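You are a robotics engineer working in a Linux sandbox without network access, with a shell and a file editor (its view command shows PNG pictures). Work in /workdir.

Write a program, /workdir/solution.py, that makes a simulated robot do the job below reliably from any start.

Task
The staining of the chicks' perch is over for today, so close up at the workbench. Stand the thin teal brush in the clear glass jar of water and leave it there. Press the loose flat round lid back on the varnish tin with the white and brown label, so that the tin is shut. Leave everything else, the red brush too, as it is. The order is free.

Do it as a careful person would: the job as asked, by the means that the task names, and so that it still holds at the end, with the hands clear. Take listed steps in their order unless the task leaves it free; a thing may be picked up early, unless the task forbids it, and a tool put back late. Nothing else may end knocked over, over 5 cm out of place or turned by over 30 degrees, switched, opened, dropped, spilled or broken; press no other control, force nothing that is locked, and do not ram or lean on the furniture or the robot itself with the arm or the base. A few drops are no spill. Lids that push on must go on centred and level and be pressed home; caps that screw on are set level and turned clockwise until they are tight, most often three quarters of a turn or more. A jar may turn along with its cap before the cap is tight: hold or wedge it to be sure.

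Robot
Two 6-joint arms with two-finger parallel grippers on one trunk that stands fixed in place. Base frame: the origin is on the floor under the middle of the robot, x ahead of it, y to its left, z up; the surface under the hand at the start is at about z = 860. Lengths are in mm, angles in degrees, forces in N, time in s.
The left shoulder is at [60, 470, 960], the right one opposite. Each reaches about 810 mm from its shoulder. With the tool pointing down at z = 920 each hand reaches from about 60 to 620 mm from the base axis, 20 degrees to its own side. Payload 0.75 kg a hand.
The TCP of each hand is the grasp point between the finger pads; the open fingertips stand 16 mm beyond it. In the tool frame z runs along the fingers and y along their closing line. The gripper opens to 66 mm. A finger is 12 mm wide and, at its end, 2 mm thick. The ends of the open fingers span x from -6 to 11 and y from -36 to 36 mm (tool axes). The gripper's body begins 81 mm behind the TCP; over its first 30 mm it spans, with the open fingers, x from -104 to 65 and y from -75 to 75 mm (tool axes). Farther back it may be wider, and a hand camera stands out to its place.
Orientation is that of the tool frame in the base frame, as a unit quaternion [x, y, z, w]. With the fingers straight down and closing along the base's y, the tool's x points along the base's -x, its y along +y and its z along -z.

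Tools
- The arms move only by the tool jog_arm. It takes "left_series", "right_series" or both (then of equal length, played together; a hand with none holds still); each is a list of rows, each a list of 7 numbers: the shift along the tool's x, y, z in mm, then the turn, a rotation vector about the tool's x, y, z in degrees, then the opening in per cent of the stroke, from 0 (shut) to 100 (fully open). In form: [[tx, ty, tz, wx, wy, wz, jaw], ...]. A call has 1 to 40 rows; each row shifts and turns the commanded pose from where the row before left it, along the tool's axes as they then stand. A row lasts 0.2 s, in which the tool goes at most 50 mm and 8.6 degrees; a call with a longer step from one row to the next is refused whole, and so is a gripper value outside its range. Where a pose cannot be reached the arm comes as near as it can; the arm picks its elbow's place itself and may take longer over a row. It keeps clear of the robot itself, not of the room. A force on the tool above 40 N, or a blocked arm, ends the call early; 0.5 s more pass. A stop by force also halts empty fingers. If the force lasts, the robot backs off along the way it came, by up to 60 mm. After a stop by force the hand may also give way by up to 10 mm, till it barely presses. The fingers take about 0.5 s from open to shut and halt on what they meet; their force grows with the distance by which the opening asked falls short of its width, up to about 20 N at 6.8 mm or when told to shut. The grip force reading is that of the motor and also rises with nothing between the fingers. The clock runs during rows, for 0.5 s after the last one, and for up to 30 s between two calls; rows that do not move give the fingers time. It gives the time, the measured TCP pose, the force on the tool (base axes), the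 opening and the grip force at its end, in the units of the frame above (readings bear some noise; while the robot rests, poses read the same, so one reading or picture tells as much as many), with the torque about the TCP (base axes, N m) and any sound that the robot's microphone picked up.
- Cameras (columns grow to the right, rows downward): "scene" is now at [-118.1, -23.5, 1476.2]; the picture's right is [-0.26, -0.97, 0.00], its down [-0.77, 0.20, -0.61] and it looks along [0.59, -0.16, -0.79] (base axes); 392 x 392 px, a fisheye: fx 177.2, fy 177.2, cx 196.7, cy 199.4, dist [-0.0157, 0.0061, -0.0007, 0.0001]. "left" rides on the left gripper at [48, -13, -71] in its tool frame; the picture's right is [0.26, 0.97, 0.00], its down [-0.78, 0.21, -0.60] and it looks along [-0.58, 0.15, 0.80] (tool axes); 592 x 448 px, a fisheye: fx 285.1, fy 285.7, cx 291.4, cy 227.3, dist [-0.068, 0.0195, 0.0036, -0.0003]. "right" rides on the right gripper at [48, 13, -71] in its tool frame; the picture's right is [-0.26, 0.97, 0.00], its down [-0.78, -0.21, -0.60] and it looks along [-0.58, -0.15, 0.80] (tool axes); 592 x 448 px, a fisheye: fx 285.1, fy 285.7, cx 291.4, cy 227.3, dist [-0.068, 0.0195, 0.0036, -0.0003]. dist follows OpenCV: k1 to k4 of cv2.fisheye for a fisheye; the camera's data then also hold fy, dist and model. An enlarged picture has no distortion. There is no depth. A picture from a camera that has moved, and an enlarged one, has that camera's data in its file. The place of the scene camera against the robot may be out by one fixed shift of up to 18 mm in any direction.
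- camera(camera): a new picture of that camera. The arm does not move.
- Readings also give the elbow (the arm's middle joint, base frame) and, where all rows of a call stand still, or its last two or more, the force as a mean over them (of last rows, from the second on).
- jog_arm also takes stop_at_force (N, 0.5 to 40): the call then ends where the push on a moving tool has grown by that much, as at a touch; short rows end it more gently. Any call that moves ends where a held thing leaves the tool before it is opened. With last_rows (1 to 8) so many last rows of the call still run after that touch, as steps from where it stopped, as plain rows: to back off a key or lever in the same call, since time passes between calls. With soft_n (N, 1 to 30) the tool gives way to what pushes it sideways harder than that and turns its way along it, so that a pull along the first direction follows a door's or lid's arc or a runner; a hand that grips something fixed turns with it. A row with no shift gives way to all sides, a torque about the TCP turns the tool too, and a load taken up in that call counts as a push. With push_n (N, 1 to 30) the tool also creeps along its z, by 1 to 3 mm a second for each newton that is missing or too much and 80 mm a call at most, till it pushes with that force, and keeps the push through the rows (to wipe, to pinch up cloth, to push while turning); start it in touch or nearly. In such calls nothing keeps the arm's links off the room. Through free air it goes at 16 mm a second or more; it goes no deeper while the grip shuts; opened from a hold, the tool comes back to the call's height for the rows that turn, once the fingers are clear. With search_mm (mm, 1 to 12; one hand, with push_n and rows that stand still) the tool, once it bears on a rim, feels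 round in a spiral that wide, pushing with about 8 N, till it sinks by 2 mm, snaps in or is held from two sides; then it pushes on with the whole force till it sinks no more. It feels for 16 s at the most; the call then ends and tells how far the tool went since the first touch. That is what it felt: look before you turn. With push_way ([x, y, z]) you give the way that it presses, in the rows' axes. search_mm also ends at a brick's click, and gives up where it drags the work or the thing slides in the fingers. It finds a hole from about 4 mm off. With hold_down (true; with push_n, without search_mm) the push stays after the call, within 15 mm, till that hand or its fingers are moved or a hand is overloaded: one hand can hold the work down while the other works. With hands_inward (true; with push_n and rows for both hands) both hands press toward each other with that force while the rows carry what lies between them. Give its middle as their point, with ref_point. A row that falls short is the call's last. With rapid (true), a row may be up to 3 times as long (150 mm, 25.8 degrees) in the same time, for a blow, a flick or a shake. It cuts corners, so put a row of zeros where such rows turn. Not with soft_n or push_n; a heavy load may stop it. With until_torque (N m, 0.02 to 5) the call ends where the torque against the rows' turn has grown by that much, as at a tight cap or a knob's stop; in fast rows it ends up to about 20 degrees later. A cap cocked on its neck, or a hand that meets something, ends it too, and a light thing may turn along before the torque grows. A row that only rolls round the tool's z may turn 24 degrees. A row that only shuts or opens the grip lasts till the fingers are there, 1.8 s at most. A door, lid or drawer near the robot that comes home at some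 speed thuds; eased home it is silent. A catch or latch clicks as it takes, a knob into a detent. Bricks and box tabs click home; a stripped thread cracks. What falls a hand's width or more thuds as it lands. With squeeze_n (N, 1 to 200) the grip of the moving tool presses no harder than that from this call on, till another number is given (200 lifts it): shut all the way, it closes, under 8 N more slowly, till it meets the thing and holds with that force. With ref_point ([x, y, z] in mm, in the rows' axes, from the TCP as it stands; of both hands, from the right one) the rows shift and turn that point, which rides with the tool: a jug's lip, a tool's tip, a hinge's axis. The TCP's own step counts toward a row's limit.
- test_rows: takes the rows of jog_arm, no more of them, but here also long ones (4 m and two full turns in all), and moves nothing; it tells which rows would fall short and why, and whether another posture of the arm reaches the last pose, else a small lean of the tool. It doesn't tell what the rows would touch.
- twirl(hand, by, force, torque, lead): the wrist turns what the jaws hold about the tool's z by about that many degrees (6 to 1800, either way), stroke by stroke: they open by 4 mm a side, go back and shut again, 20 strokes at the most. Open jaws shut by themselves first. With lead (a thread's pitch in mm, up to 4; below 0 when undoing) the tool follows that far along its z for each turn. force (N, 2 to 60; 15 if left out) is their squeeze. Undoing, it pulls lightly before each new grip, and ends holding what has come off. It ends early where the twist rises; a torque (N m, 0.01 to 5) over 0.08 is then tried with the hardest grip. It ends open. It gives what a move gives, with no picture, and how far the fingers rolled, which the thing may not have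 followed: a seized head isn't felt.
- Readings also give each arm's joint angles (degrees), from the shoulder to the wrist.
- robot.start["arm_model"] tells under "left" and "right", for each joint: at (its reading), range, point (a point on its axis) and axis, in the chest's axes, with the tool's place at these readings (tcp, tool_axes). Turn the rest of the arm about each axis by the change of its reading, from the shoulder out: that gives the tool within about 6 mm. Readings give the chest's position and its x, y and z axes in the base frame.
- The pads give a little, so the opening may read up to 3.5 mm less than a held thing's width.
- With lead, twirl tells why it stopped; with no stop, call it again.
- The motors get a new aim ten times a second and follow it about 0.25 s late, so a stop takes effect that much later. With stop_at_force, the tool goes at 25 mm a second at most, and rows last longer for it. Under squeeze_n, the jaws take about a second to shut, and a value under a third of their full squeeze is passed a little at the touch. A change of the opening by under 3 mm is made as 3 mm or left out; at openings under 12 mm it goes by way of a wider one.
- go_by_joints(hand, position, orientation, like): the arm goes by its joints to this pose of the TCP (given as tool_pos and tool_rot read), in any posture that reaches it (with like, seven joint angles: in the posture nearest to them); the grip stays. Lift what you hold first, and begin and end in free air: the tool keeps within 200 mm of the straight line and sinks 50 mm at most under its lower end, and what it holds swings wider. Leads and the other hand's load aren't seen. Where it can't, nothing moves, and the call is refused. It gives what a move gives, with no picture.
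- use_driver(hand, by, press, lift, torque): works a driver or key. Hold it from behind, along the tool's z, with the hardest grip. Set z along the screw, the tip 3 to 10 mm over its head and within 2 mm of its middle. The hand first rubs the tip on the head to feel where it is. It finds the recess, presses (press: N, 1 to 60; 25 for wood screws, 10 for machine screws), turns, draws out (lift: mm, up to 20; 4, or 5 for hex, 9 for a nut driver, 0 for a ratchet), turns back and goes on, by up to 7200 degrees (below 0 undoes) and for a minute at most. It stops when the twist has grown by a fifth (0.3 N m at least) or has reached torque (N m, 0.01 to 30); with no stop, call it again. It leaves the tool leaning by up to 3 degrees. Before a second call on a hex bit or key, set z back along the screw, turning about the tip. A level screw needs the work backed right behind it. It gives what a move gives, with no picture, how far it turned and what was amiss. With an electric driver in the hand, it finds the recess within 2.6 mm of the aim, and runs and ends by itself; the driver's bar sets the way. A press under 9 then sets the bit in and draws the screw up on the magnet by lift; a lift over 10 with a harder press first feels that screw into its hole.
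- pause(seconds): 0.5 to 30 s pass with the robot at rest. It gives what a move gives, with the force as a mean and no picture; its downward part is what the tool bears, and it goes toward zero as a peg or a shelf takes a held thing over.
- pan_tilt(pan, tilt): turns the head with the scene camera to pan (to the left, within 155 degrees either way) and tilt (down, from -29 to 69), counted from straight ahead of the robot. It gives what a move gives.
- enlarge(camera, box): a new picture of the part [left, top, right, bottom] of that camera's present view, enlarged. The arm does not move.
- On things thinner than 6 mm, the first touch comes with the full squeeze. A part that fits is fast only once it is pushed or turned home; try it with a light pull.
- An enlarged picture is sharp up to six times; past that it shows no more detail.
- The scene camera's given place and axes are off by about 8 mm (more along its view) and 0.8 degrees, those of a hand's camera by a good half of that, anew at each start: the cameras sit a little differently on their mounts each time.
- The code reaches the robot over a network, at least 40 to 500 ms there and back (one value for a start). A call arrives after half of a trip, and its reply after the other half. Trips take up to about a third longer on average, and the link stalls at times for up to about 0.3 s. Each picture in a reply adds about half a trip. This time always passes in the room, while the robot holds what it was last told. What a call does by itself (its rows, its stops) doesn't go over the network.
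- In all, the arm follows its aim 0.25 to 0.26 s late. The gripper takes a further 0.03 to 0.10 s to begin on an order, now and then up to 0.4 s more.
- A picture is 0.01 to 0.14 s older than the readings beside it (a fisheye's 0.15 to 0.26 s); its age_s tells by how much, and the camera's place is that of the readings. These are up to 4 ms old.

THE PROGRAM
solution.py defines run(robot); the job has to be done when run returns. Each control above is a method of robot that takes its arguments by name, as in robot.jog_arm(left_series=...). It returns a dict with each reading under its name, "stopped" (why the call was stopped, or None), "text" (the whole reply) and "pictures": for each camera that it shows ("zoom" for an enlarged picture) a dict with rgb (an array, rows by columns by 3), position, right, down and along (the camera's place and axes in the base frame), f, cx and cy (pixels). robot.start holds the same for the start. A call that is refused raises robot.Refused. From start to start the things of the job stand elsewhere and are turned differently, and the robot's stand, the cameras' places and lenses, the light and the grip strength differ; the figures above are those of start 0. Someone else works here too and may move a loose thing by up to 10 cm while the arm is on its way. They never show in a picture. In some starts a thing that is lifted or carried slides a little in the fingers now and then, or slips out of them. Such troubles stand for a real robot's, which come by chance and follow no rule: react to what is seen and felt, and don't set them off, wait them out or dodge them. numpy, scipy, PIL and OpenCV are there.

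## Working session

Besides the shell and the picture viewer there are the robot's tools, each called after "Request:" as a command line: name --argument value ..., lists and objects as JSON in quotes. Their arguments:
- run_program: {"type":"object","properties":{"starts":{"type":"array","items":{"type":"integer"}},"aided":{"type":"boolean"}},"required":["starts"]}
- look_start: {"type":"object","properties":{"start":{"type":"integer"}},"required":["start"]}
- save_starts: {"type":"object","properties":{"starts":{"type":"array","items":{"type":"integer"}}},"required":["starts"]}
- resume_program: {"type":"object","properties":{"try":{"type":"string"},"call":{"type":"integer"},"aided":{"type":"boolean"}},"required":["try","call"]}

Start 0 reads:
clock: 0.0
left_tool_pos: [300.0, 470.4, 1157.9]
left_tool_rot: [0.0, 1.0, 0.0, -0.004]
left_ft_force: [-0.1, -0.9, -0.6]
left_ft_torque: [0.0, 0.03, -0.02]
left_width: 66.0
left_grasp_force: 0.0
left_joint angles: [-0.1, -19.3, 0.0, 90.9, 0.0, 108.9, -0.1]
left_elbow: [17.0, 470.1, 1263.0]
right_tool_pos: [298.8, -190.6, 1156.8]
right_tool_rot: [-0.001, 1.0, -0.004, -0.003]
right_ft_force: [-0.3, -0.4, -0.2]
right_ft_torque: [-0.04, 0.03, 0.01]
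right_width: 66.0
right_grasp_force: 0.1
right_joint angles: [49.5, 5.6, 0.0, 64.2, 0.0, 110.8, 49.4]
right_elbow: [116.9, -402.9, 1253.0]
chest position: [-0.0, 0.1, 959.9]
chest axes: [[1.0, 0.0, 0.0], [0.0, 1.0, 0.0], [0.0, 0.0, 1.0]]
head pan, tilt: [-14.8, 52.5]
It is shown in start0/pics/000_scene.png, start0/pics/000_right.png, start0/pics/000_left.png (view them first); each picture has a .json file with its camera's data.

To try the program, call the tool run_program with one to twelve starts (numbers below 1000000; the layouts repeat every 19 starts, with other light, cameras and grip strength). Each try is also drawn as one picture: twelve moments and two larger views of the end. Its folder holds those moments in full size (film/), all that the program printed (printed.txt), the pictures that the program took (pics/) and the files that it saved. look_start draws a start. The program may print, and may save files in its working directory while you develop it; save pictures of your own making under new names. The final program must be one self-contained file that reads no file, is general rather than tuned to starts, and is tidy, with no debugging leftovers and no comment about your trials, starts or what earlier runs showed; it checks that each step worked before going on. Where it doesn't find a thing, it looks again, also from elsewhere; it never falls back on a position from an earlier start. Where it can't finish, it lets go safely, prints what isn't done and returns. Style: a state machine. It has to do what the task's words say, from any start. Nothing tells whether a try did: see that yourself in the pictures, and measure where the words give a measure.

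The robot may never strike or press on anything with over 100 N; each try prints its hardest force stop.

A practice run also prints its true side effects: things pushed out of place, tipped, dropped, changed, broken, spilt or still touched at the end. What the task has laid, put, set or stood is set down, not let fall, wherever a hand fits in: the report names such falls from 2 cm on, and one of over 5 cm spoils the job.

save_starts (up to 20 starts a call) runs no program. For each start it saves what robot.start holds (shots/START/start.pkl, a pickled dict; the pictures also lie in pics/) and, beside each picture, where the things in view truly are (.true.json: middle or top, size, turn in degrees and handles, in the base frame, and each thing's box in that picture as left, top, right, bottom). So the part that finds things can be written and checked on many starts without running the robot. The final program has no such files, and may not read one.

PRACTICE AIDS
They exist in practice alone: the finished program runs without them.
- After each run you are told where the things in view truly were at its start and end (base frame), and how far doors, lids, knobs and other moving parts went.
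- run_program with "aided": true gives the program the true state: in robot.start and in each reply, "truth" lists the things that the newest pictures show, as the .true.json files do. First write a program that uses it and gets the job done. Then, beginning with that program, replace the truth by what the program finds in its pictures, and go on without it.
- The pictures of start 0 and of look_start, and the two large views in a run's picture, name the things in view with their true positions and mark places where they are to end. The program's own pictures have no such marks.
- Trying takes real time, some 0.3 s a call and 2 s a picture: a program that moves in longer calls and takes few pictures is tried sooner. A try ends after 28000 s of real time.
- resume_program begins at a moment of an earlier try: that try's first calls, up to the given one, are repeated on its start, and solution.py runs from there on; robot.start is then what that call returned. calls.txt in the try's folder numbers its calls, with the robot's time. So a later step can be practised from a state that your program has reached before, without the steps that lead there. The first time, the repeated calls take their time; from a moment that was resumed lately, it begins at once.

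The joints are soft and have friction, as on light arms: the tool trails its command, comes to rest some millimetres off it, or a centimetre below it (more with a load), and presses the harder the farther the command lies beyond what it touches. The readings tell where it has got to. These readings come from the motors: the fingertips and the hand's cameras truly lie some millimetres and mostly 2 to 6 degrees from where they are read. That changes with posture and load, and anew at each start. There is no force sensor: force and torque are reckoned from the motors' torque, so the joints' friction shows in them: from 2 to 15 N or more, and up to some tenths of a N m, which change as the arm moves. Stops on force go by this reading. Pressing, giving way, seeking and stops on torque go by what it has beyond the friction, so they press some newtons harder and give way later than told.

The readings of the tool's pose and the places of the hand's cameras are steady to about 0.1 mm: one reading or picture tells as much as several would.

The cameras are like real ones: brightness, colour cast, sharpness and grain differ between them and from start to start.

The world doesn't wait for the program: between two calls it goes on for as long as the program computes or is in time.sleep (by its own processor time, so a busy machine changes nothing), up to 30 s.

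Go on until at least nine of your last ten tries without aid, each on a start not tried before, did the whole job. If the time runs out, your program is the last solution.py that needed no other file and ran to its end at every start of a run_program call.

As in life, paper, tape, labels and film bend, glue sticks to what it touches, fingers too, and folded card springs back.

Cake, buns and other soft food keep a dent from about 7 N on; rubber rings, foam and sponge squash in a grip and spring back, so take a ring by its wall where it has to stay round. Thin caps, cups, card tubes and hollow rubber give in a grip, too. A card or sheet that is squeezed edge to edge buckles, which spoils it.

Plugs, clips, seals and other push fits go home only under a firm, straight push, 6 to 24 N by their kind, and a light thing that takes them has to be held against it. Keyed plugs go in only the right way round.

```bash
cd /workdir; ls -laR . | head -50; cat start0/pics/*.json; nproc; free -g; python3 -c "import cv2, numpy, scipy; print(cv2.__version__, numpy.__version__, scipy.__version__)"
```

```text
.:
total 16
drwxr-xr-x  4 agent agent 4096 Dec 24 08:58 .
drwxr-xr-x 22 root  root  4096 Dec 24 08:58 ..
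drwxr-xr-x  2 agent agent 4096 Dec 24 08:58 pics
drwxr-xr-x  3 agent agent 4096 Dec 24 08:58 start0

./pics:
total 8
drwxr-xr-x 2 agent agent 4096 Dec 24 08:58 .
drwxr-xr-x 4 agent agent 4096 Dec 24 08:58 ..

./start0:
total 12
drwxr-xr-x 3 agent agent 4096 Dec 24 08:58 .
drwxr-xr-x 4 agent agent 4096 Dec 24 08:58 ..
drwxr-xr-x 2 agent agent 4096 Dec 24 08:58 pics

./start0/pics:
total 1004
drwxr-xr-x 2 agent agent   4096 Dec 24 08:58 .
drwxr-xr-x 3 agent agent   4096 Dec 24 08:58 ..
-rw-r--r-- 1 agent agent    271 Jan  1  1970 000_left.json
-rw-r--r-- 1 agent agent 335361 Jan  1  1970 000_left.png
-rw-r--r-- 1 agent agent    275 Jan  1  1970 000_right.json
-rw-r--r-- 1 agent agent 392252 Jan  1  1970 000_right.png
-rw-r--r-- 1 agent agent    275 Jan  1  1970 000_scene.json
-rw-r--r-- 1 agent agent 276700 Jan  1  1970 000_scene.png
{"position": [253.3, 457.7, 1228.7], "right": [-0.2579, 0.9661, 0.0002], "down": [0.7796, 0.208, 0.5906], "along": [0.5706, 0.1525, -0.8069], "f": 285.1, "cx": 291.4, "cy": 227.3, "fy": 285.7, "dist": [-0.068, 0.0195, 0.0036, -0.0003], "model": "fisheye", "age_s": 0.208}{"position": [252.2, -176.9, 1228.3], "right": [0.2534, 0.9673, -0.0112], "down": [0.7802, -0.1975, 0.5935], "along": [0.5719, -0.1592, -0.8047], "f": 285.1, "cx": 291.4, "cy": 227.3, "fy": 285.7, "dist": [-0.068, 0.0195, 0.0036, -0.0003], "model": "fisheye", "age_s": 0.156}{"position": [-118.1, -23.5, 1476.2], "right": [-0.2555, -0.9668, 0.0], "down": [-0.7672, 0.2028, -0.6085], "along": [0.5883, -0.1555, -0.7935], "f": 177.2, "cx": 196.7, "cy": 199.4, "fy": 177.2, "dist": [-0.0157, 0.0061, -0.0007, 0.0001], "model": "fisheye", "age_s": 0.243}2
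               total        used        free      shared  buff/cache   available
Mem:               3           0           3           0           0           3
Swap:              0           0           0
4.12.0 2.3.5 1.16.1
```

View /workdir/start0/pics/000_scene.png

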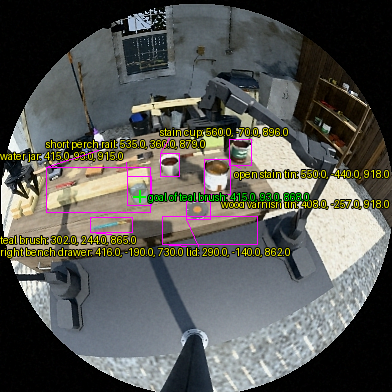

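View /workdir/start0/pics/000_right.png

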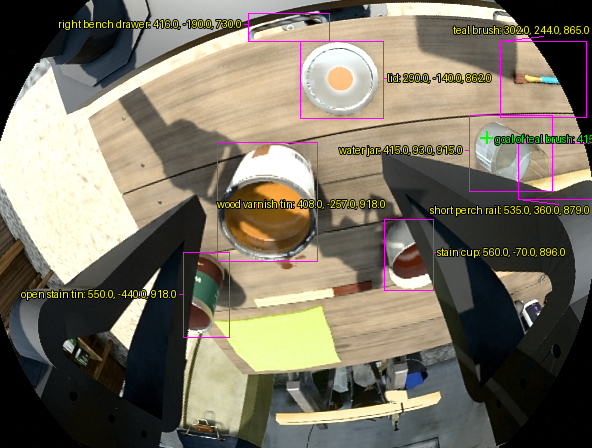

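View /workdir/start0/pics/000_left.png

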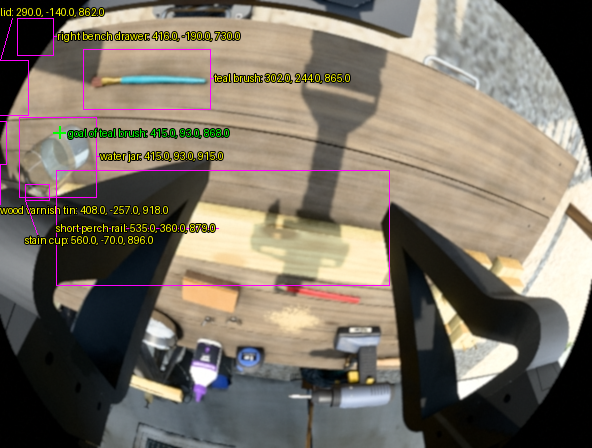

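Request:
save_starts --starts '[0,1,2,3,4,5,6,7,8,9,10,11,12,13,14,15,16,17,18,19]'

```text
shots/0: start.pkl, pics/000_scene.true.json, pics/000_right.true.json, pics/000_left.true.json
shots/1: start.pkl, pics/000_scene.true.json, pics/000_right.true.json, pics/000_left.true.json
shots/2: start.pkl, pics/000_scene.true.json, pics/000_right.true.json, pics/000_left.true.json
shots/3: start.pkl, pics/000_scene.true.json, pics/000_right.true.json, pics/000_left.true.json
shots/4: start.pkl, pics/000_scene.true.json, pics/000_right.true.json, pics/000_left.true.json
shots/5: start.pkl, pics/000_scene.true.json, pics/000_right.true.json, pics/000_left.true.json
shots/6: start.pkl, pics/000_scene.true.json, pics/000_right.true.json, pics/000_left.true.json
shots/7: start.pkl, pics/000_scene.true.json, pics/000_right.true.json, pics/000_left.true.json
shots/8: start.pkl, pics/000_scene.true.json, pics/000_right.true.json, pics/000_left.true.json
shots/9: start.pkl, pics/000_scene.true.json, pics/000_right.true.json, pics/000_left.true.json
shots/10: start.pkl, pics/000_scene.true.json, pics/000_right.true.json, pics/000_left.true.json
shots/11: start.pkl, pics/000_scene.true.json, pics/000_right.true.json, pics/000_left.true.json
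shots/12: start.pkl, pics/000_scene.true.json, pics/000_right.true.json, pics/000_left.true.json
shots/13: start.pkl, pics/000_scene.true.json, pics/000_right.true.json, pics/000_left.true.json
shots/14: start.pkl, pics/000_scene.true.json, pics/000_right.true.json, pics/000_left.true.json
shots/15: start.pkl, pics/000_scene.true.json, pics/000_right.true.json, pics/000_left.true.json
shots/16: start.pkl, pics/000_scene.true.json, pics/000_right.true.json, pics/000_left.true.json
shots/17: start.pkl, pics/000_scene.true.json, pics/000_right.true.json, pics/000_left.true.json
shots/18: start.pkl, pics/000_scene.true.json, pics/000_right.true.json, pics/000_left.true.json
shots/19: start.pkl, pics/000_scene.true.json, pics/000_right.true.json, pics/000_left.true.json
```

Request:
look_start --start 1

```text
clock: 0.0
left_tool_pos: [283.3, 213.3, 1187.5]
left_tool_rot: [0.0, 1.0, 0.004, -0.003]
left_ft_force: [0.2, -1.0, 0.7]
left_ft_torque: [0.04, -0.03, 0.03]
left_width: 65.9
left_grasp_force: 0.1
left_joint angles: [49.0, 2.3, 0.0, 62.0, 0.0, 116.3, 48.9]
left_elbow: [106.9, 416.1, 1257.0]
right_tool_pos: [300.3, -470.3, 1158.1]
right_tool_rot: [0.0, 1.0, -0.001, -0.004]
right_ft_force: [0.5, -0.9, -0.7]
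right_ft_torque: [0.01, -0.08, 0.03]
right_width: 65.9
right_grasp_force: 0.1
right_joint angles: [0.0, -19.2, 0.0, 90.8, -0.1, 108.9, -0.1]
right_elbow: [18.0, -470.0, 1263.1]
chest position: [-0.1, -0.1, 960.0]
chest axes: [[1.0, 0.0, 0.0], [0.0, 1.0, 0.0], [0.0, 0.0, 1.0]]
head pan, tilt: [15.2, 43.6]
pictures: runs/002_start1/pics/000_scene.png, runs/002_start1/pics/000_right.png, runs/002_start1/pics/000_left.png
```

```bash
cd /workdir; ls shots/0 shots/0/pics; cat shots/0/pics/000_scene.true.json; echo; cat shots/0/pics/000_left.true.json; python3 -c "
import pickle
d=pickle.load(open('shots/0/start.pkl','rb'))
for k,v in d.items():
    if k=='pictures':
        for c,p in v.items(): print(c,{a:(b if a!='rgb' else b.shape) for a,b in p.items()})
    else: print(repr(k),v)
"
```

```text
shots/0:
pics
start.pkl

shots/0/pics:
000_left.json
000_left.png
000_left.true.json
000_right.json
000_right.png
000_right.true.json
000_scene.json
000_scene.png
000_scene.true.json
{"time_s": 0.0, "things": [{"name": "teal brush", "centre": [302.0, 244.0, 865.0], "size": [199.0, 14.0, 10.0], "yaw": -90.0, "tilt": 0, "foot_top_z": [860.0, 870.0], "box": [90, 217, 132, 232]}, {"name": "water jar", "centre": [415.0, 93.0, 915.0], "size": [82.0, 81.0, 110.0], "yaw": 65.0, "tilt": 0, "foot_top_z": [860.0, 970.0], "box": [127, 176, 151, 205]}, {"name": "wood varnish tin", "centre": [408.0, -257.0, 918.0], "size": [106.0, 106.0, 117.0], "yaw": 91.0, "tilt": 0, "foot_top_z": [860.0, 977.0], "box": [204, 159, 230, 194]}, {"name": "lid", "centre": [290.0, -140.0, 862.0], "size": [105.0, 105.0, 4.0], "yaw": -90.0, "tilt": 0, "foot_top_z": [860.0, 863.0], "box": [186, 201, 210, 219]}, {"name": "short perch rail", "centre": [535.0, 360.0, 879.0], "size": [620.0, 89.0, 38.0], "yaw": -89.0, "tilt":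 0, "foot_top_z": [860.0, 898.0], "box": [46, 167, 150, 212]}, {"name": "stain cup", "centre": [560.0, -70.0, 896.0], "size": [98.0, 96.0, 72.0], "yaw": -90.0, "tilt": 0, "foot_top_z": [860.0, 932.0], "box": [160, 153, 179, 176]}, {"name": "open stain tin", "centre": [550.0, -440.0, 918.0], "size": [90.0, 88.0, 116.0], "yaw": -90.0, "tilt": 0, "foot_top_z": [860.0, 976.0], "box": [229, 139, 251, 165]}, {"name": "right bench drawer", "centre": [416.0, -190.0, 730.0], "handles": [[182.0, -190.0, 751.0]], "moves": "slides", "axis": [-1.0, 0.0, 0.0], "now": 0.0, "shut_open": [0.0, 330.0], "box": [162, 216, 257, 244]}]}
{"time_s": 0.0, "things": [{"name": "teal brush", "centre": [302.0, 244.0, 865.0], "size": [199.0, 14.0, 10.0], "yaw": -90.0, "tilt": 0, "foot_top_z": [860.0, 870.0], "box": [83, 49, 210, 109]}, {"name": "water jar", "centre": [415.0, 93.0, 915.0], "size": [82.0, 81.0, 110.0], "yaw": 65.0, "tilt": 0, "foot_top_z": [860.0, 970.0], "box": [19, 117, 96, 197]}, {"name": "wood varnish tin", "centre": [408.0, -257.0, 918.0], "size": [106.0, 106.0, 117.0], "yaw": 91.0, "tilt": 0, "foot_top_z": [860.0, 977.0], "box": [-12, 121, 6, 164]}, {"name": "lid", "centre": [290.0, -140.0, 862.0], "size": [105.0, 105.0, 4.0], "yaw": -90.0, "tilt": 0, "foot_top_z": [860.0, 863.0], "box": [-3, 60, 28, 115]}, {"name": "short perch rail", "centre": [535.0, 360.0, 879.0], "size": [620.0, 89.0, 38.0], "yaw": -89.0, "tilt": 0, "foot_top_z": [860.0, 898.0], "box": [56, 170, 389, 285]}, {"name": "stain cup", "centre": [560.0, -70.0, 896.0], "size": [98.0, 96.0, 72.0], "yaw": -90.0, "tilt": 0, "foot_top_z": [860.0, 932.0], "box": [25, 184, 49, 200]}, {"name": "open stain tin", "centre": [550.0, -440.0, 918.0], "size": [90.0, 88.0, 116.0], "yaw": -90.0, "tilt": 0, "foot_top_z": [860.0, 976.0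]}, {"name": "right bench drawer", "centre": [416.0, -190.0, 730.0], "handles": [[182.0, -190.0, 751.0]], "moves": "slides", "axis": [-1.0, 0.0, 0.0], "now": 0.0, "shut_open": [0.0, 330.0], "box": [17, 18, 53, 55]}]}'stopped' None
'text' clock: 0.0
left_tool_pos: [300.0, 470.4, 1157.9]
left_tool_rot: [0.0, 1.0, 0.0, -0.004]
left_ft_force: [-0.1, -0.9, -0.6]
left_ft_torque: [0.0, 0.03, -0.02]
left_width: 66.0
left_grasp_force: 0.0
left_joint angles: [-0.1, -19.3, 0.0, 90.9, 0.0, 108.9, -0.1]
left_elbow: [17.0, 470.1, 1263.0]
right_tool_pos: [298.8, -190.6, 1156.8]
right_tool_rot: [-0.001, 1.0, -0.004, -0.003]
right_ft_force: [-0.3, -0.4, -0.2]
right_ft_torque: [-0.04, 0.03, 0.01]
right_width: 66.0
right_grasp_force: 0.1
right_joint angles: [49.5, 5.6, 0.0, 64.2, 0.0, 110.8, 49.4]
right_elbow: [116.9, -402.9, 1253.0]
chest position: [-0.0, 0.1, 959.9]
chest axes: [[1.0, 0.0, 0.0], [0.0, 1.0, 0.0], [0.0, 0.0, 1.0]]
head pan, tilt: [-14.8, 52.5]
'clock' 0.0
'left_tool_pos' [300.0, 470.4, 1157.9]
'left_tool_rot' [0.0, 1.0, 0.0, -0.004]
'left_ft_force' [-0.1, -0.9, -0.6]
'left_ft_torque' [0.0, 0.03, -0.02]
'left_width' 66.0
'left_grasp_force' 0.0
'left_joint angles' [-0.1, -19.3, 0.0, 90.9, 0.0, 108.9, -0.1]
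'left_elbow' [17.0, 470.1, 1263.0]
'right_tool_pos' [298.8, -190.6, 1156.8]
'right_tool_rot' [-0.001, 1.0, -0.004, -0.003]
'right_ft_force' [-0.3, -0.4, -0.2]
'right_ft_torque' [-0.04, 0.03, 0.01]
'right_width' 66.0
'right_grasp_force' 0.1
'right_joint angles' [49.5, 5.6, 0.0, 64.2, 0.0, 110.8, 49.4]
'right_elbow' [116.9, -402.9, 1253.0]
'chest position' [-0.0, 0.1, 959.9]
'chest axes' [[1.0, 0.0, 0.0], [0.0, 1.0, 0.0], [0.0, 0.0, 1.0]]
'head pan, tilt' [-14.8, 52.5]
scene {'position': array([-118.1,  -23.5, 1476.2]), 'right': array([-0.2555, -0.9668,  0.    ]), 'down': array([-0.7672,  0.2028, -0.6085]), 'along': array([ 0.5883, -0.1555, -0.7935]), 'f': 177.2, 'cx': 196.7, 'cy': 199.4, 'fy': 177.2, 'dist': array([-0.0157,  0.0061, -0.0007,  0.0001]), 'model': 'fisheye', 'age_s': 0.243, 'rgb': (392, 392, 3)}
right {'position': array([ 252.2, -176.9, 1228.3]), 'right': array([ 0.2534,  0.9673, -0.0112]), 'down': array([ 0.7802, -0.1975,  0.5935]), 'along': array([ 0.5719, -0.1592, -0.8047]), 'f': 285.1, 'cx': 291.4, 'cy': 227.3, 'fy': 285.7, 'dist': array([-0.068 ,  0.0195,  0.0036, -0.0003]), 'model': 'fisheye', 'age_s': 0.156, 'rgb': (448, 592, 3)}
left {'position': array([ 253.3,  457.7, 1228.7]), 'right': array([-2.579e-01,  9.661e-01,  2.000e-04]), 'down': array([0.7796, 0.208 , 0.5906]), 'along': array([ 0.5706,  0.1525, -0.8069]), 'f': 285.1, 'cx': 291.4, 'cy': 227.3, 'fy': 285.7, 'dist': array([-0.068 ,  0.0195,  0.0036, -0.0003]), 'model': 'fisheye', 'age_s': 0.208, 'rgb': (448, 592, 3)}
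'arm_model' {'left': {'at': [-0.1, -19.33, 0.0, 90.89, 0.0, 108.91, -0.12], 'range': [[-175.0, 175.0], [-104.0, 70.0], [0.0, 0.0], [2.0, 178.0], [-175.0, 175.0], [-105.0, 126.0], [-175.0, 175.0]], 'point': [[60.0, 470.0, -48.1], [60.0, 470.0, 0.0], [60.0, 470.0, 0.0], [16.9, 469.9, 302.8], [206.6, 470.3, 366.0], [301.5, 470.4, 397.7], [300.6, 470.4, 292.9]], 'axis': [[0.0, 0.0, -1.0], [-0.0018, 1.0, 0.0], [0.0, 0.0, 0.0], [-0.0018, 1.0, 0.0], [-0.9487, -0.0017, -0.3162], [-0.0018, 1.0, 0.0], [0.0082, 0.0, 1.0]], 'slides': [False, False, False, False, False, False, False], 'tcp': [299.9, 470.4, 197.9], 'tool_axes': [[-1.0, -0.0005, 0.0075], [-0.0005, 1.0, 0.0], [-0.0075, 0.0, -1.0]]}, 'right': {'at': [49.47, 5.55, 0.0, 64.23, 0.03, 110.83, 49.37], 'range': [[-175.0, 175.0], [-104.0, 70.0], [0.0, 0.0], [2.0, 178.0], [-175.0, 175.0], [-105.0, 126.0], [-175.0, 175.0]], 'point': [[60.0, -470.0, -48.0], [60.0, -470.0, 0.0], [60.0, -470.0, 0.0], [117.4, -402.9, 292.8], [239.3, -260.2, 361.9], [300.3, -188.9, 396.5], [299.5, -189.7, 291.7]], 'axis': [[0.0, 0.0, 1.0], [-0.7601, 0.6498, 0.0], [0.0, 0.0, 0.0], [-0.7601, 0.6498, 0.0], [0.6098, 0.7133, 0.3455], [-0.7602, 0.6497, 0.0005], [-0.0074, -0.0079, -0.9999]], 'slides': [False, False, False, False, False, False, False], 'tcp': [298.9, -190.5, 196.8], 'tool_axes': [[-1.0, -0.0012, 0.0066], [-0.0013, 1.0, -0.0079], [-0.0066, -0.0079, -0.9999]]}}
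```

```bash
cd /workdir; cat > summ.py <<'E'
import json,pickle,sys
for s in range(20):
    d=pickle.load(open(f'shots/{s}/start.pkl','rb'))
    T={}
    for c in ['scene','left','right']:
        for t in json.load(open(f'shots/{s}/pics/000_{c}.true.json'))['things']:
            T[t['name']]=t
    print('==',s,d['left_tool_pos'],d['right_tool_pos'],d['head pan, tilt'],d['pictures']['scene']['position'],d['chest position'],d['pictures']['left']['f'],d['pictures']['scene']['f'])
    for n,t in T.items():
        print('   ',n,t.get('centre'),t.get('size'),t.get('yaw'),t.get('tilt'),t.get('foot_top_z'))
E
python3 summ.py
```

```text
== 0 [300.0, 470.4, 1157.9] [298.8, -190.6, 1156.8] [-14.8, 52.5] [-118.1  -23.5 1476.2] [-0.0, 0.1, 959.9] 285.1 177.2
    teal brush [302.0, 244.0, 865.0] [199.0, 14.0, 10.0] -90.0 0 [860.0, 870.0]
    water jar [415.0, 93.0, 915.0] [82.0, 81.0, 110.0] 65.0 0 [860.0, 970.0]
    wood varnish tin [408.0, -257.0, 918.0] [106.0, 106.0, 117.0] 91.0 0 [860.0, 977.0]
    lid [290.0, -140.0, 862.0] [105.0, 105.0, 4.0] -90.0 0 [860.0, 863.0]
    short perch rail [535.0, 360.0, 879.0] [620.0, 89.0, 38.0] -89.0 0 [860.0, 898.0]
    stain cup [560.0, -70.0, 896.0] [98.0, 96.0, 72.0] -90.0 0 [860.0, 932.0]
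    open stain tin [550.0, -440.0, 918.0] [90.0, 88.0, 116.0] -90.0 0 [860.0, 976.0]
    right bench drawer [416.0, -190.0, 730.0] None None None None
== 1 [283.3, 213.3, 1187.5] [300.3, -470.3, 1158.1] [15.2, 43.6] [-107.6   27.  1491.3] [-0.1, -0.1, 960.0] 285.1 177.2
    teal brush [270.0, 246.0, 865.0] [199.0, 14.0, 10.0] -134.0 0 [860.0, 870.0]
    water jar [423.0, 247.0, 915.0] [82.0, 81.0, 110.0] 178.0 0 [860.0, 970.0]
    wood varnish tin [409.0, 37.0, 918.0] [106.0, 106.0, 117.0] 165.0 0 [860.0, 977.0]
    open stain tin [550.0, -340.0, 918.0] [90.0, 88.0, 116.0] -90.0 0 [860.0, 976.0]
    lid [290.0, -40.0, 862.0] [105.0, 105.0, 4.0] -90.0 0 [860.0, 863.0]
== 2 [277.9, 85.6, 1156.3] [258.1, -132.1, 1156.1] [-4.8, 52.0] [-114.7   -7.8 1477.1] [-0.0, 0.2, 959.8] 285.1 177.2
    teal brush [256.0, 140.0, 865.0] [199.0, 14.0, 10.0] 125.0 0 [860.0, 870.0]
    water jar [414.0, 111.0, 915.0] [82.0, 81.0, 110.0] -163.0 0 [860.0, 970.0]
    wood varnish tin [457.0, -210.0, 918.0] [106.0, 106.0, 117.0] -73.0 0 [860.0, 977.0]
    lid [290.0, -140.0, 862.0] [105.0, 105.0, 4.0] -90.0 0 [860.0, 863.0]
    stain cup [560.0, -70.0, 896.0] [98.0, 96.0, 72.0] -90.0 0 [860.0, 932.0]
== 3 [279.9, 77.7, 1156.1] [300.5, -188.4, 1157.0] [3.6, 49.2] [-110.8    6.1 1481.7] [-0.2, -0.1, 959.9] 285.1 177.2
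    teal brush [276.0, 167.0, 865.0] [199.0, 14.0, 10.0] 94.0 0 [860.0, 870.0]
    water jar [414.0, 99.0, 915.0] [82.0, 81.0, 110.0] -38.0 0 [860.0, 970.0]
    wood varnish tin [424.0, -155.0, 918.0] [106.0, 106.0, 117.0] 174.0 0 [860.0, 977.0]
    lid [290.0, -90.0, 862.0] [105.0, 105.0, 4.0] -90.0 0 [860.0, 863.0]
    stain cup [560.0, -20.0, 896.0] [98.0, 96.0, 72.0] -90.0 0 [860.0, 932.0]
    open stain tin [550.0, -390.0, 918.0] [90.0, 88.0, 116.0] -90.0 0 [860.0, 976.0]
    right bench drawer [416.0, -140.0, 730.0] None None None None
== 4 [277.9, 84.6, 1155.9] [307.4, -176.1, 1156.7] [8.3, 66.6] [-137.7   10.1 1456.2] [0.0, -0.0, 960.0] 285.1 177.2
    teal brush [338.0, 216.0, 865.0] [199.0, 14.0, 10.0] -169.0 0 [860.0, 870.0]
    water jar [408.0, 15.0, 915.0] [82.0, 81.0, 110.0] 55.0 0 [860.0, 970.0]
    wood varnish tin [431.0, -200.0, 918.0] [106.0, 106.0, 117.0] 11.0 0 [860.0, 977.0]
    lid [290.0, -140.0, 862.0] [105.0, 105.0, 4.0] -90.0 0 [860.0, 863.0]
    stain cup [560.0, -70.0, 896.0] [98.0, 96.0, 72.0] -90.0 0 [860.0, 932.0]
    open stain tin [550.0, -440.0, 918.0] [90.0, 88.0, 116.0] -90.0 0 [860.0, 976.0]
    right bench drawer [416.0, -190.0, 730.0] None None None None
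== 5 [301.3, 470.2, 1176.5] [304.7, -181.2, 1179.8] [10.7, 68.4] [-141.2   12.5 1454.1] [-0.0, -0.1, 960.0] 285.1 177.2
    teal brush [265.0, 128.0, 865.0] [199.0, 14.0, 10.0] -112.0 0 [860.0, 870.0]
    water jar [410.0, 153.0, 915.0] [82.0, 81.0, 110.0] 66.0 0 [860.0, 970.0]
    wood varnish tin [492.0, -177.0, 918.0] [106.0, 106.0, 117.0] -78.0 0 [860.0, 977.0]
    lid [290.0, -90.0, 862.0] [105.0, 105.0, 4.0] -90.0 0 [860.0, 863.0]
    short perch rail [535.0, 410.0, 879.0] [620.0, 89.0, 38.0] -89.0 0 [860.0, 898.0]
    open stain tin [550.0, -390.0, 918.0] [90.0, 88.0, 116.0] -90.0 0 [860.0, 976.0]
    stain cup [560.0, -20.0, 896.0] [98.0, 96.0, 72.0] -90.0 0 [860.0, 932.0]
== 6 [300.2, 470.0, 1158.2] [259.7, -129.3, 1156.6] [14.1, 65.7] [-137.6   17.5 1457.4] [-0.1, -0.1, 959.8] 285.1 177.2
    teal brush [441.0, 191.0, 865.0] [199.0, 14.0, 10.0] 93.0 0 [860.0, 870.0]
    water jar [371.0, 32.0, 915.0] [82.0, 81.0, 110.0] -86.0 0 [860.0, 970.0]
    wood varnish tin [427.0, -181.0, 918.0] [106.0, 106.0, 117.0] -106.0 0 [860.0, 977.0]
    lid [290.0, -90.0, 862.0] [105.0, 105.0, 4.0] -90.0 0 [860.0, 863.0]
    short perch rail [535.0, 410.0, 879.0] [620.0, 89.0, 38.0] -89.0 0 [860.0, 898.0]
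    stain cup [560.0, -20.0, 896.0] [98.0, 96.0, 72.0] -90.0 0 [860.0, 932.0]
== 7 [300.7, 470.4, 1158.3] [277.9, -220.4, 1157.3] [5.3, 49.1] [-110.9    9.  1481.9] [-0.0, -0.0, 960.2] 285.1 177.2
    teal brush [286.0, 151.0, 865.0] [199.0, 14.0, 10.0] -88.0 0 [860.0, 870.0]
    water jar [459.0, 30.0, 915.0] [82.0, 81.0, 110.0] -149.0 0 [860.0, 970.0]
    wood varnish tin [478.0, -246.0, 918.0] [106.0, 106.0, 117.0] -49.0 0 [860.0, 977.0]
    lid [340.0, -140.0, 862.0] [105.0, 105.0, 4.0] -90.0 0 [860.0, 863.0]
    short perch rail [585.0, 360.0, 879.0] [620.0, 89.0, 38.0] -89.0 0 [860.0, 898.0]
== 8 [289.9, 203.5, 1157.3] [300.7, -469.5, 1158.3] [26.3, 32.6] [-105.5   50.3 1512.2] [0.1, -0.1, 959.8] 285.1 177.2
    teal brush [344.0, 323.0, 865.0] [199.0, 14.0, 10.0] -15.0 0 [860.0, 870.0]
    water jar [399.0, 130.0, 915.0] [82.0, 81.0, 110.0] -8.0 0 [860.0, 970.0]
    wood varnish tin [443.0, -14.0, 918.0] [106.0, 106.0, 117.0] -177.0 0 [860.0, 977.0]
    open stain tin [550.0, -340.0, 918.0] [90.0, 88.0, 116.0] -90.0 0 [860.0, 976.0]
    lid [290.0, -40.0, 862.0] [105.0, 105.0, 4.0] -90.0 0 [860.0, 863.0]
    stain cup [560.0, 30.0, 896.0] [98.0, 96.0, 72.0] -90.0 0 [860.0, 932.0]
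== 9 [266.9, 115.3, 1156.4] [266.4, -114.8, 1156.5] [-19.6, 42.2] [-108.5  -35.  1494. ] [0.1, 0.2, 960.0] 285.1 177.2
    teal brush [386.0, 232.0, 865.0] [199.0, 14.0, 10.0] 117.0 0 [860.0, 870.0]
    water jar [500.0, 150.0, 915.0] [82.0, 81.0, 110.0] -90.0 0 [860.0, 970.0]
    wood varnish tin [465.0, -148.0, 918.0] [106.0, 106.0, 117.0] -165.0 0 [860.0, 977.0]
    lid [340.0, -40.0, 862.0] [105.0, 105.0, 4.0] -90.0 0 [860.0, 863.0]
    stain cup [610.0, 30.0, 896.0] [98.0, 96.0, 72.0] -90.0 0 [860.0, 932.0]
== 10 [300.1, 470.5, 1158.1] [297.6, -191.8, 1157.9] [-16.4, 41.5] [-106.   -29.7 1495.2] [0.1, -0.0, 960.0] 285.1 177.2
    teal brush [323.0, 195.0, 865.0] [199.0, 14.0, 10.0] 1.0 0 [860.0, 870.0]
    water jar [419.0, -13.0, 915.0] [82.0, 81.0, 110.0] 96.0 0 [860.0, 970.0]
    wood varnish tin [468.0, -249.0, 918.0] [106.0, 106.0, 117.0] -170.0 0 [860.0, 977.0]
    lid [290.0, -190.0, 862.0] [105.0, 105.0, 4.0] -90.0 0 [860.0, 863.0]
    stain cup [560.0, -120.0, 896.0] [98.0, 96.0, 72.0] -90.0 0 [860.0, 932.0]
    short perch rail [535.0, 310.0, 879.0] [620.0, 89.0, 38.0] -89.0 0 [860.0, 898.0]
    right bench drawer [416.0, -240.0, 730.0] None None None None
== 11 [300.6, 469.9, 1158.1] [290.8, -202.8, 1156.8] [-16.2, 68.6] [-143.1  -18.6 1453.8] [-0.2, 0.1, 960.2] 285.1 177.2
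    teal brush [392.0, 205.0, 865.0] [199.0, 14.0, 10.0] -127.0 0 [860.0, 870.0]
    water jar [371.0, 5.0, 915.0] [82.0, 81.0, 110.0] -84.0 0 [860.0, 970.0]
    wood varnish tin [485.0, -208.0, 918.0] [106.0, 106.0, 117.0] -148.0 0 [860.0, 977.0]
    lid [290.0, -140.0, 862.0] [105.0, 105.0, 4.0] -90.0 0 [860.0, 863.0]
    short perch rail [535.0, 360.0, 879.0] [620.0, 89.0, 38.0] -89.0 0 [860.0, 898.0]
    stain cup [560.0, -70.0, 896.0] [98.0, 96.0, 72.0] -90.0 0 [860.0, 932.0]
    open stain tin [550.0, -440.0, 918.0] [90.0, 88.0, 116.0] -90.0 0 [860.0, 976.0]
    right bench drawer [416.0, -190.0, 730.0] None None None None
== 12 [280.4, 75.9, 1156.5] [262.1, -124.4, 1156.2] [0.8, 41.7] [-101.9    1.5 1494.9] [0.1, 0.0, 959.8] 285.1 177.2
    teal brush [360.0, 251.0, 865.0] [199.0, 14.0, 10.0] -176.0 0 [860.0, 870.0]
    water jar [463.0, 129.0, 915.0] [82.0, 81.0, 110.0] -123.0 0 [860.0, 970.0]
    wood varnish tin [510.0, -186.0, 918.0] [106.0, 106.0, 117.0] -53.0 0 [860.0, 977.0]
    lid [340.0, -90.0, 862.0] [105.0, 105.0, 4.0] -90.0 0 [860.0, 863.0]
    stain cup [610.0, -20.0, 896.0] [98.0, 96.0, 72.0] -90.0 0 [860.0, 932.0]
== 13 [300.7, 470.0, 1157.8] [273.4, -225.5, 1157.8] [15.7, 30.4] [ -96.4   31.  1516.7] [0.0, 0.1, 960.2] 285.1 177.2
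    teal brush [318.0, 194.0, 865.0] [199.0, 14.0, 10.0] 80.0 0 [860.0, 870.0]
    water jar [416.0, 9.0, 915.0] [82.0, 81.0, 110.0] -157.0 0 [860.0, 970.0]
    wood varnish tin [418.0, -229.0, 918.0] [106.0, 106.0, 117.0] 55.0 0 [860.0, 977.0]
    lid [290.0, -190.0, 862.0] [105.0, 105.0, 4.0] -90.0 0 [860.0, 863.0]
    short perch rail [535.0, 310.0, 879.0] [620.0, 89.0, 38.0] -89.0 0 [860.0, 898.0]
    stain cup [560.0, -120.0, 896.0] [98.0, 96.0, 72.0] -90.0 0 [860.0, 932.0]
== 14 [305.4, 179.1, 1156.2] [270.4, -106.0, 1156.5] [-15.8, 51.0] [-116.6  -25.6 1478.6] [-0.0, 0.0, 960.1] 285.1 177.2
    teal brush [334.0, 332.0, 865.0] [199.0, 14.0, 10.0] -173.0 0 [860.0, 870.0]
    water jar [410.0, 200.0, 915.0] [82.0, 81.0, 110.0] -19.0 0 [860.0, 970.0]
    wood varnish tin [424.0, -183.0, 918.0] [106.0, 106.0, 117.0] -140.0 0 [860.0, 977.0]
    lid [290.0, -90.0, 862.0] [105.0, 105.0, 4.0] -90.0 0 [860.0, 863.0]
    stain cup [560.0, -20.0, 896.0] [98.0, 96.0, 72.0] -90.0 0 [860.0, 932.0]
    short perch rail [535.0, 410.0, 879.0] [620.0, 89.0, 38.0] -89.0 0 [860.0, 898.0]
    red brush [650.0, 180.0, 865.0] [199.0, 14.0, 10.0] -86.0 0 [860.0, 870.0]
== 15 [300.5, 469.6, 1158.2] [305.0, -179.7, 1156.8] [19.5, 35.9] [-102.7   36.9 1505.8] [0.0, 0.0, 959.9] 285.1 177.2
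    teal brush [366.0, 21.0, 865.0] [199.0, 14.0, 10.0] 167.0 0 [860.0, 870.0]
    water jar [456.0, 123.0, 915.0] [82.0, 81.0, 110.0] 6.0 0 [860.0, 970.0]
    wood varnish tin [460.0, -138.0, 918.0] [106.0, 106.0, 117.0] 176.0 0 [860.0, 977.0]
    lid [340.0, -140.0, 862.0] [105.0, 105.0, 4.0] -90.0 0 [860.0, 863.0]
    short perch rail [585.0, 360.0, 879.0] [620.0, 89.0, 38.0] -89.0 0 [860.0, 898.0]
    stain cup [610.0, -70.0, 896.0] [98.0, 96.0, 72.0] -90.0 0 [860.0, 932.0]
== 16 [300.6, 470.2, 1157.9] [290.5, -203.3, 1157.2] [10.4, 28.7] [ -93.    20.9 1520. ] [0.1, -0.2, 960.0] 285.1 177.2
    teal brush [367.0, 283.0, 865.0] [199.0, 14.0, 10.0] 99.0 0 [860.0, 870.0]
    water jar [413.0, -6.0, 915.0] [82.0, 81.0, 110.0] 172.0 0 [860.0, 970.0]
    wood varnish tin [496.0, -229.0, 918.0] [106.0, 106.0, 117.0] 17.0 0 [860.0, 977.0]
    lid [290.0, -140.0, 862.0] [105.0, 105.0, 4.0] -90.0 0 [860.0, 863.0]
    short perch rail [535.0, 360.0, 879.0] [620.0, 89.0, 38.0] -89.0 0 [860.0, 898.0]
    stain cup [560.0, -70.0, 896.0] [98.0, 96.0, 72.0] -90.0 0 [860.0, 932.0]
    open stain tin [550.0, -440.0, 918.0] [90.0, 88.0, 116.0] -90.0 0 [860.0, 976.0]
    right bench drawer [416.0, -190.0, 730.0] None None None None
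== 17 [300.2, 470.2, 1158.6] [287.6, -206.8, 1157.4] [-23.6, 54.9] [-125.8  -35.4 1472.5] [0.0, -0.0, 960.0] 285.1 177.2
    teal brush [255.0, -19.0, 865.0] [199.0, 14.0, 10.0] 79.0 0 [860.0, 870.0]
    water jar [410.0, 114.0, 915.0] [82.0, 81.0, 110.0] -167.0 0 [860.0, 970.0]
    wood varnish tin [517.0, -257.0, 918.0] [106.0, 106.0, 117.0] -22.0 0 [860.0, 977.0]
    lid [290.0, -190.0, 862.0] [105.0, 105.0, 4.0] -90.0 0 [860.0, 863.0]
    stain cup [560.0, -120.0, 896.0] [98.0, 96.0, 72.0] -90.0 0 [860.0, 932.0]
    short perch rail [535.0, 310.0, 879.0] [620.0, 89.0, 38.0] -89.0 0 [860.0, 898.0]
    right bench drawer [416.0, -240.0, 730.0] None None None None
== 18 [258.4, 132.9, 1156.8] [300.5, -470.3, 1158.3] [30.1, 32.0] [-108.7   57.  1513.3] [-0.2, -0.0, 960.0] 285.1 177.2
    teal brush [301.0, 323.0, 865.0] [199.0, 14.0, 10.0] 100.0 0 [860.0, 870.0]
    water jar [421.0, 156.0, 915.0] [82.0, 81.0, 110.0] -71.0 0 [860.0, 970.0]
    wood varnish tin [424.0, -101.0, 918.0] [106.0, 106.0, 117.0] 158.0 0 [860.0, 977.0]
    open stain tin [550.0, -390.0, 918.0] [90.0, 88.0, 116.0] -90.0 0 [860.0, 976.0]
    lid [290.0, -90.0, 862.0] [105.0, 105.0, 4.0] -90.0 0 [860.0, 863.0]
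    stain cup [560.0, -20.0, 896.0] [98.0, 96.0, 72.0] -90.0 0 [860.0, 932.0]
== 19 [280.3, 76.9, 1155.8] [254.3, -139.1, 1156.1] [5.8, 45.9] [-107.    10.2 1487.3] [-0.0, -0.0, 959.9] 285.1 177.2
    teal brush [302.0, 244.0, 865.0] [199.0, 14.0, 10.0] -90.0 0 [860.0, 870.0]
    water jar [415.0, 93.0, 915.0] [82.0, 81.0, 110.0] 65.0 0 [860.0, 970.0]
    wood varnish tin [408.0, -257.0, 918.0] [106.0, 106.0, 117.0] 91.0 0 [860.0, 977.0]
    lid [290.0, -140.0, 862.0] [105.0, 105.0, 4.0] -90.0 0 [860.0, 863.0]
    stain cup [560.0, -70.0, 896.0] [98.0, 96.0, 72.0] -90.0 0 [860.0, 932.0]
```

```bash
cd /workdir; mkdir -p v; cat > mont.py <<'E'
import pickle,sys,numpy as np,cv2
ss=[int(a) for a in sys.argv[2:]]
rows=[]
for s in ss:
    d=pickle.load(open(f'shots/{s}/start.pkl','rb'))
    P=d['pictures']
    a=cv2.resize(P['scene']['rgb'],(448,448),interpolation=cv2.INTER_CUBIC)
    r=np.hstack([a,P['left']['rgb'],P['right']['rgb']]).copy()
    cv2.putText(r,str(s),(5,25),0,1,(255,255,0),2)
    rows.append(r)
cv2.imwrite(sys.argv[1],np.vstack(rows)[:,:,::-1])
E
python3 mont.py v/m0.png 0 1 2;python3 mont.py v/m1.png 3 4 5; python3 mont.py v/m2.png 6 7 8; python3 mont.py v/m3.png 9 10 11;python3 mont.py v/m4.png 12 13 14; python3 mont.py v/m5.png 15 16 17; python3 mont.py v/m6.png 18 19
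```

```text
(no output)
```

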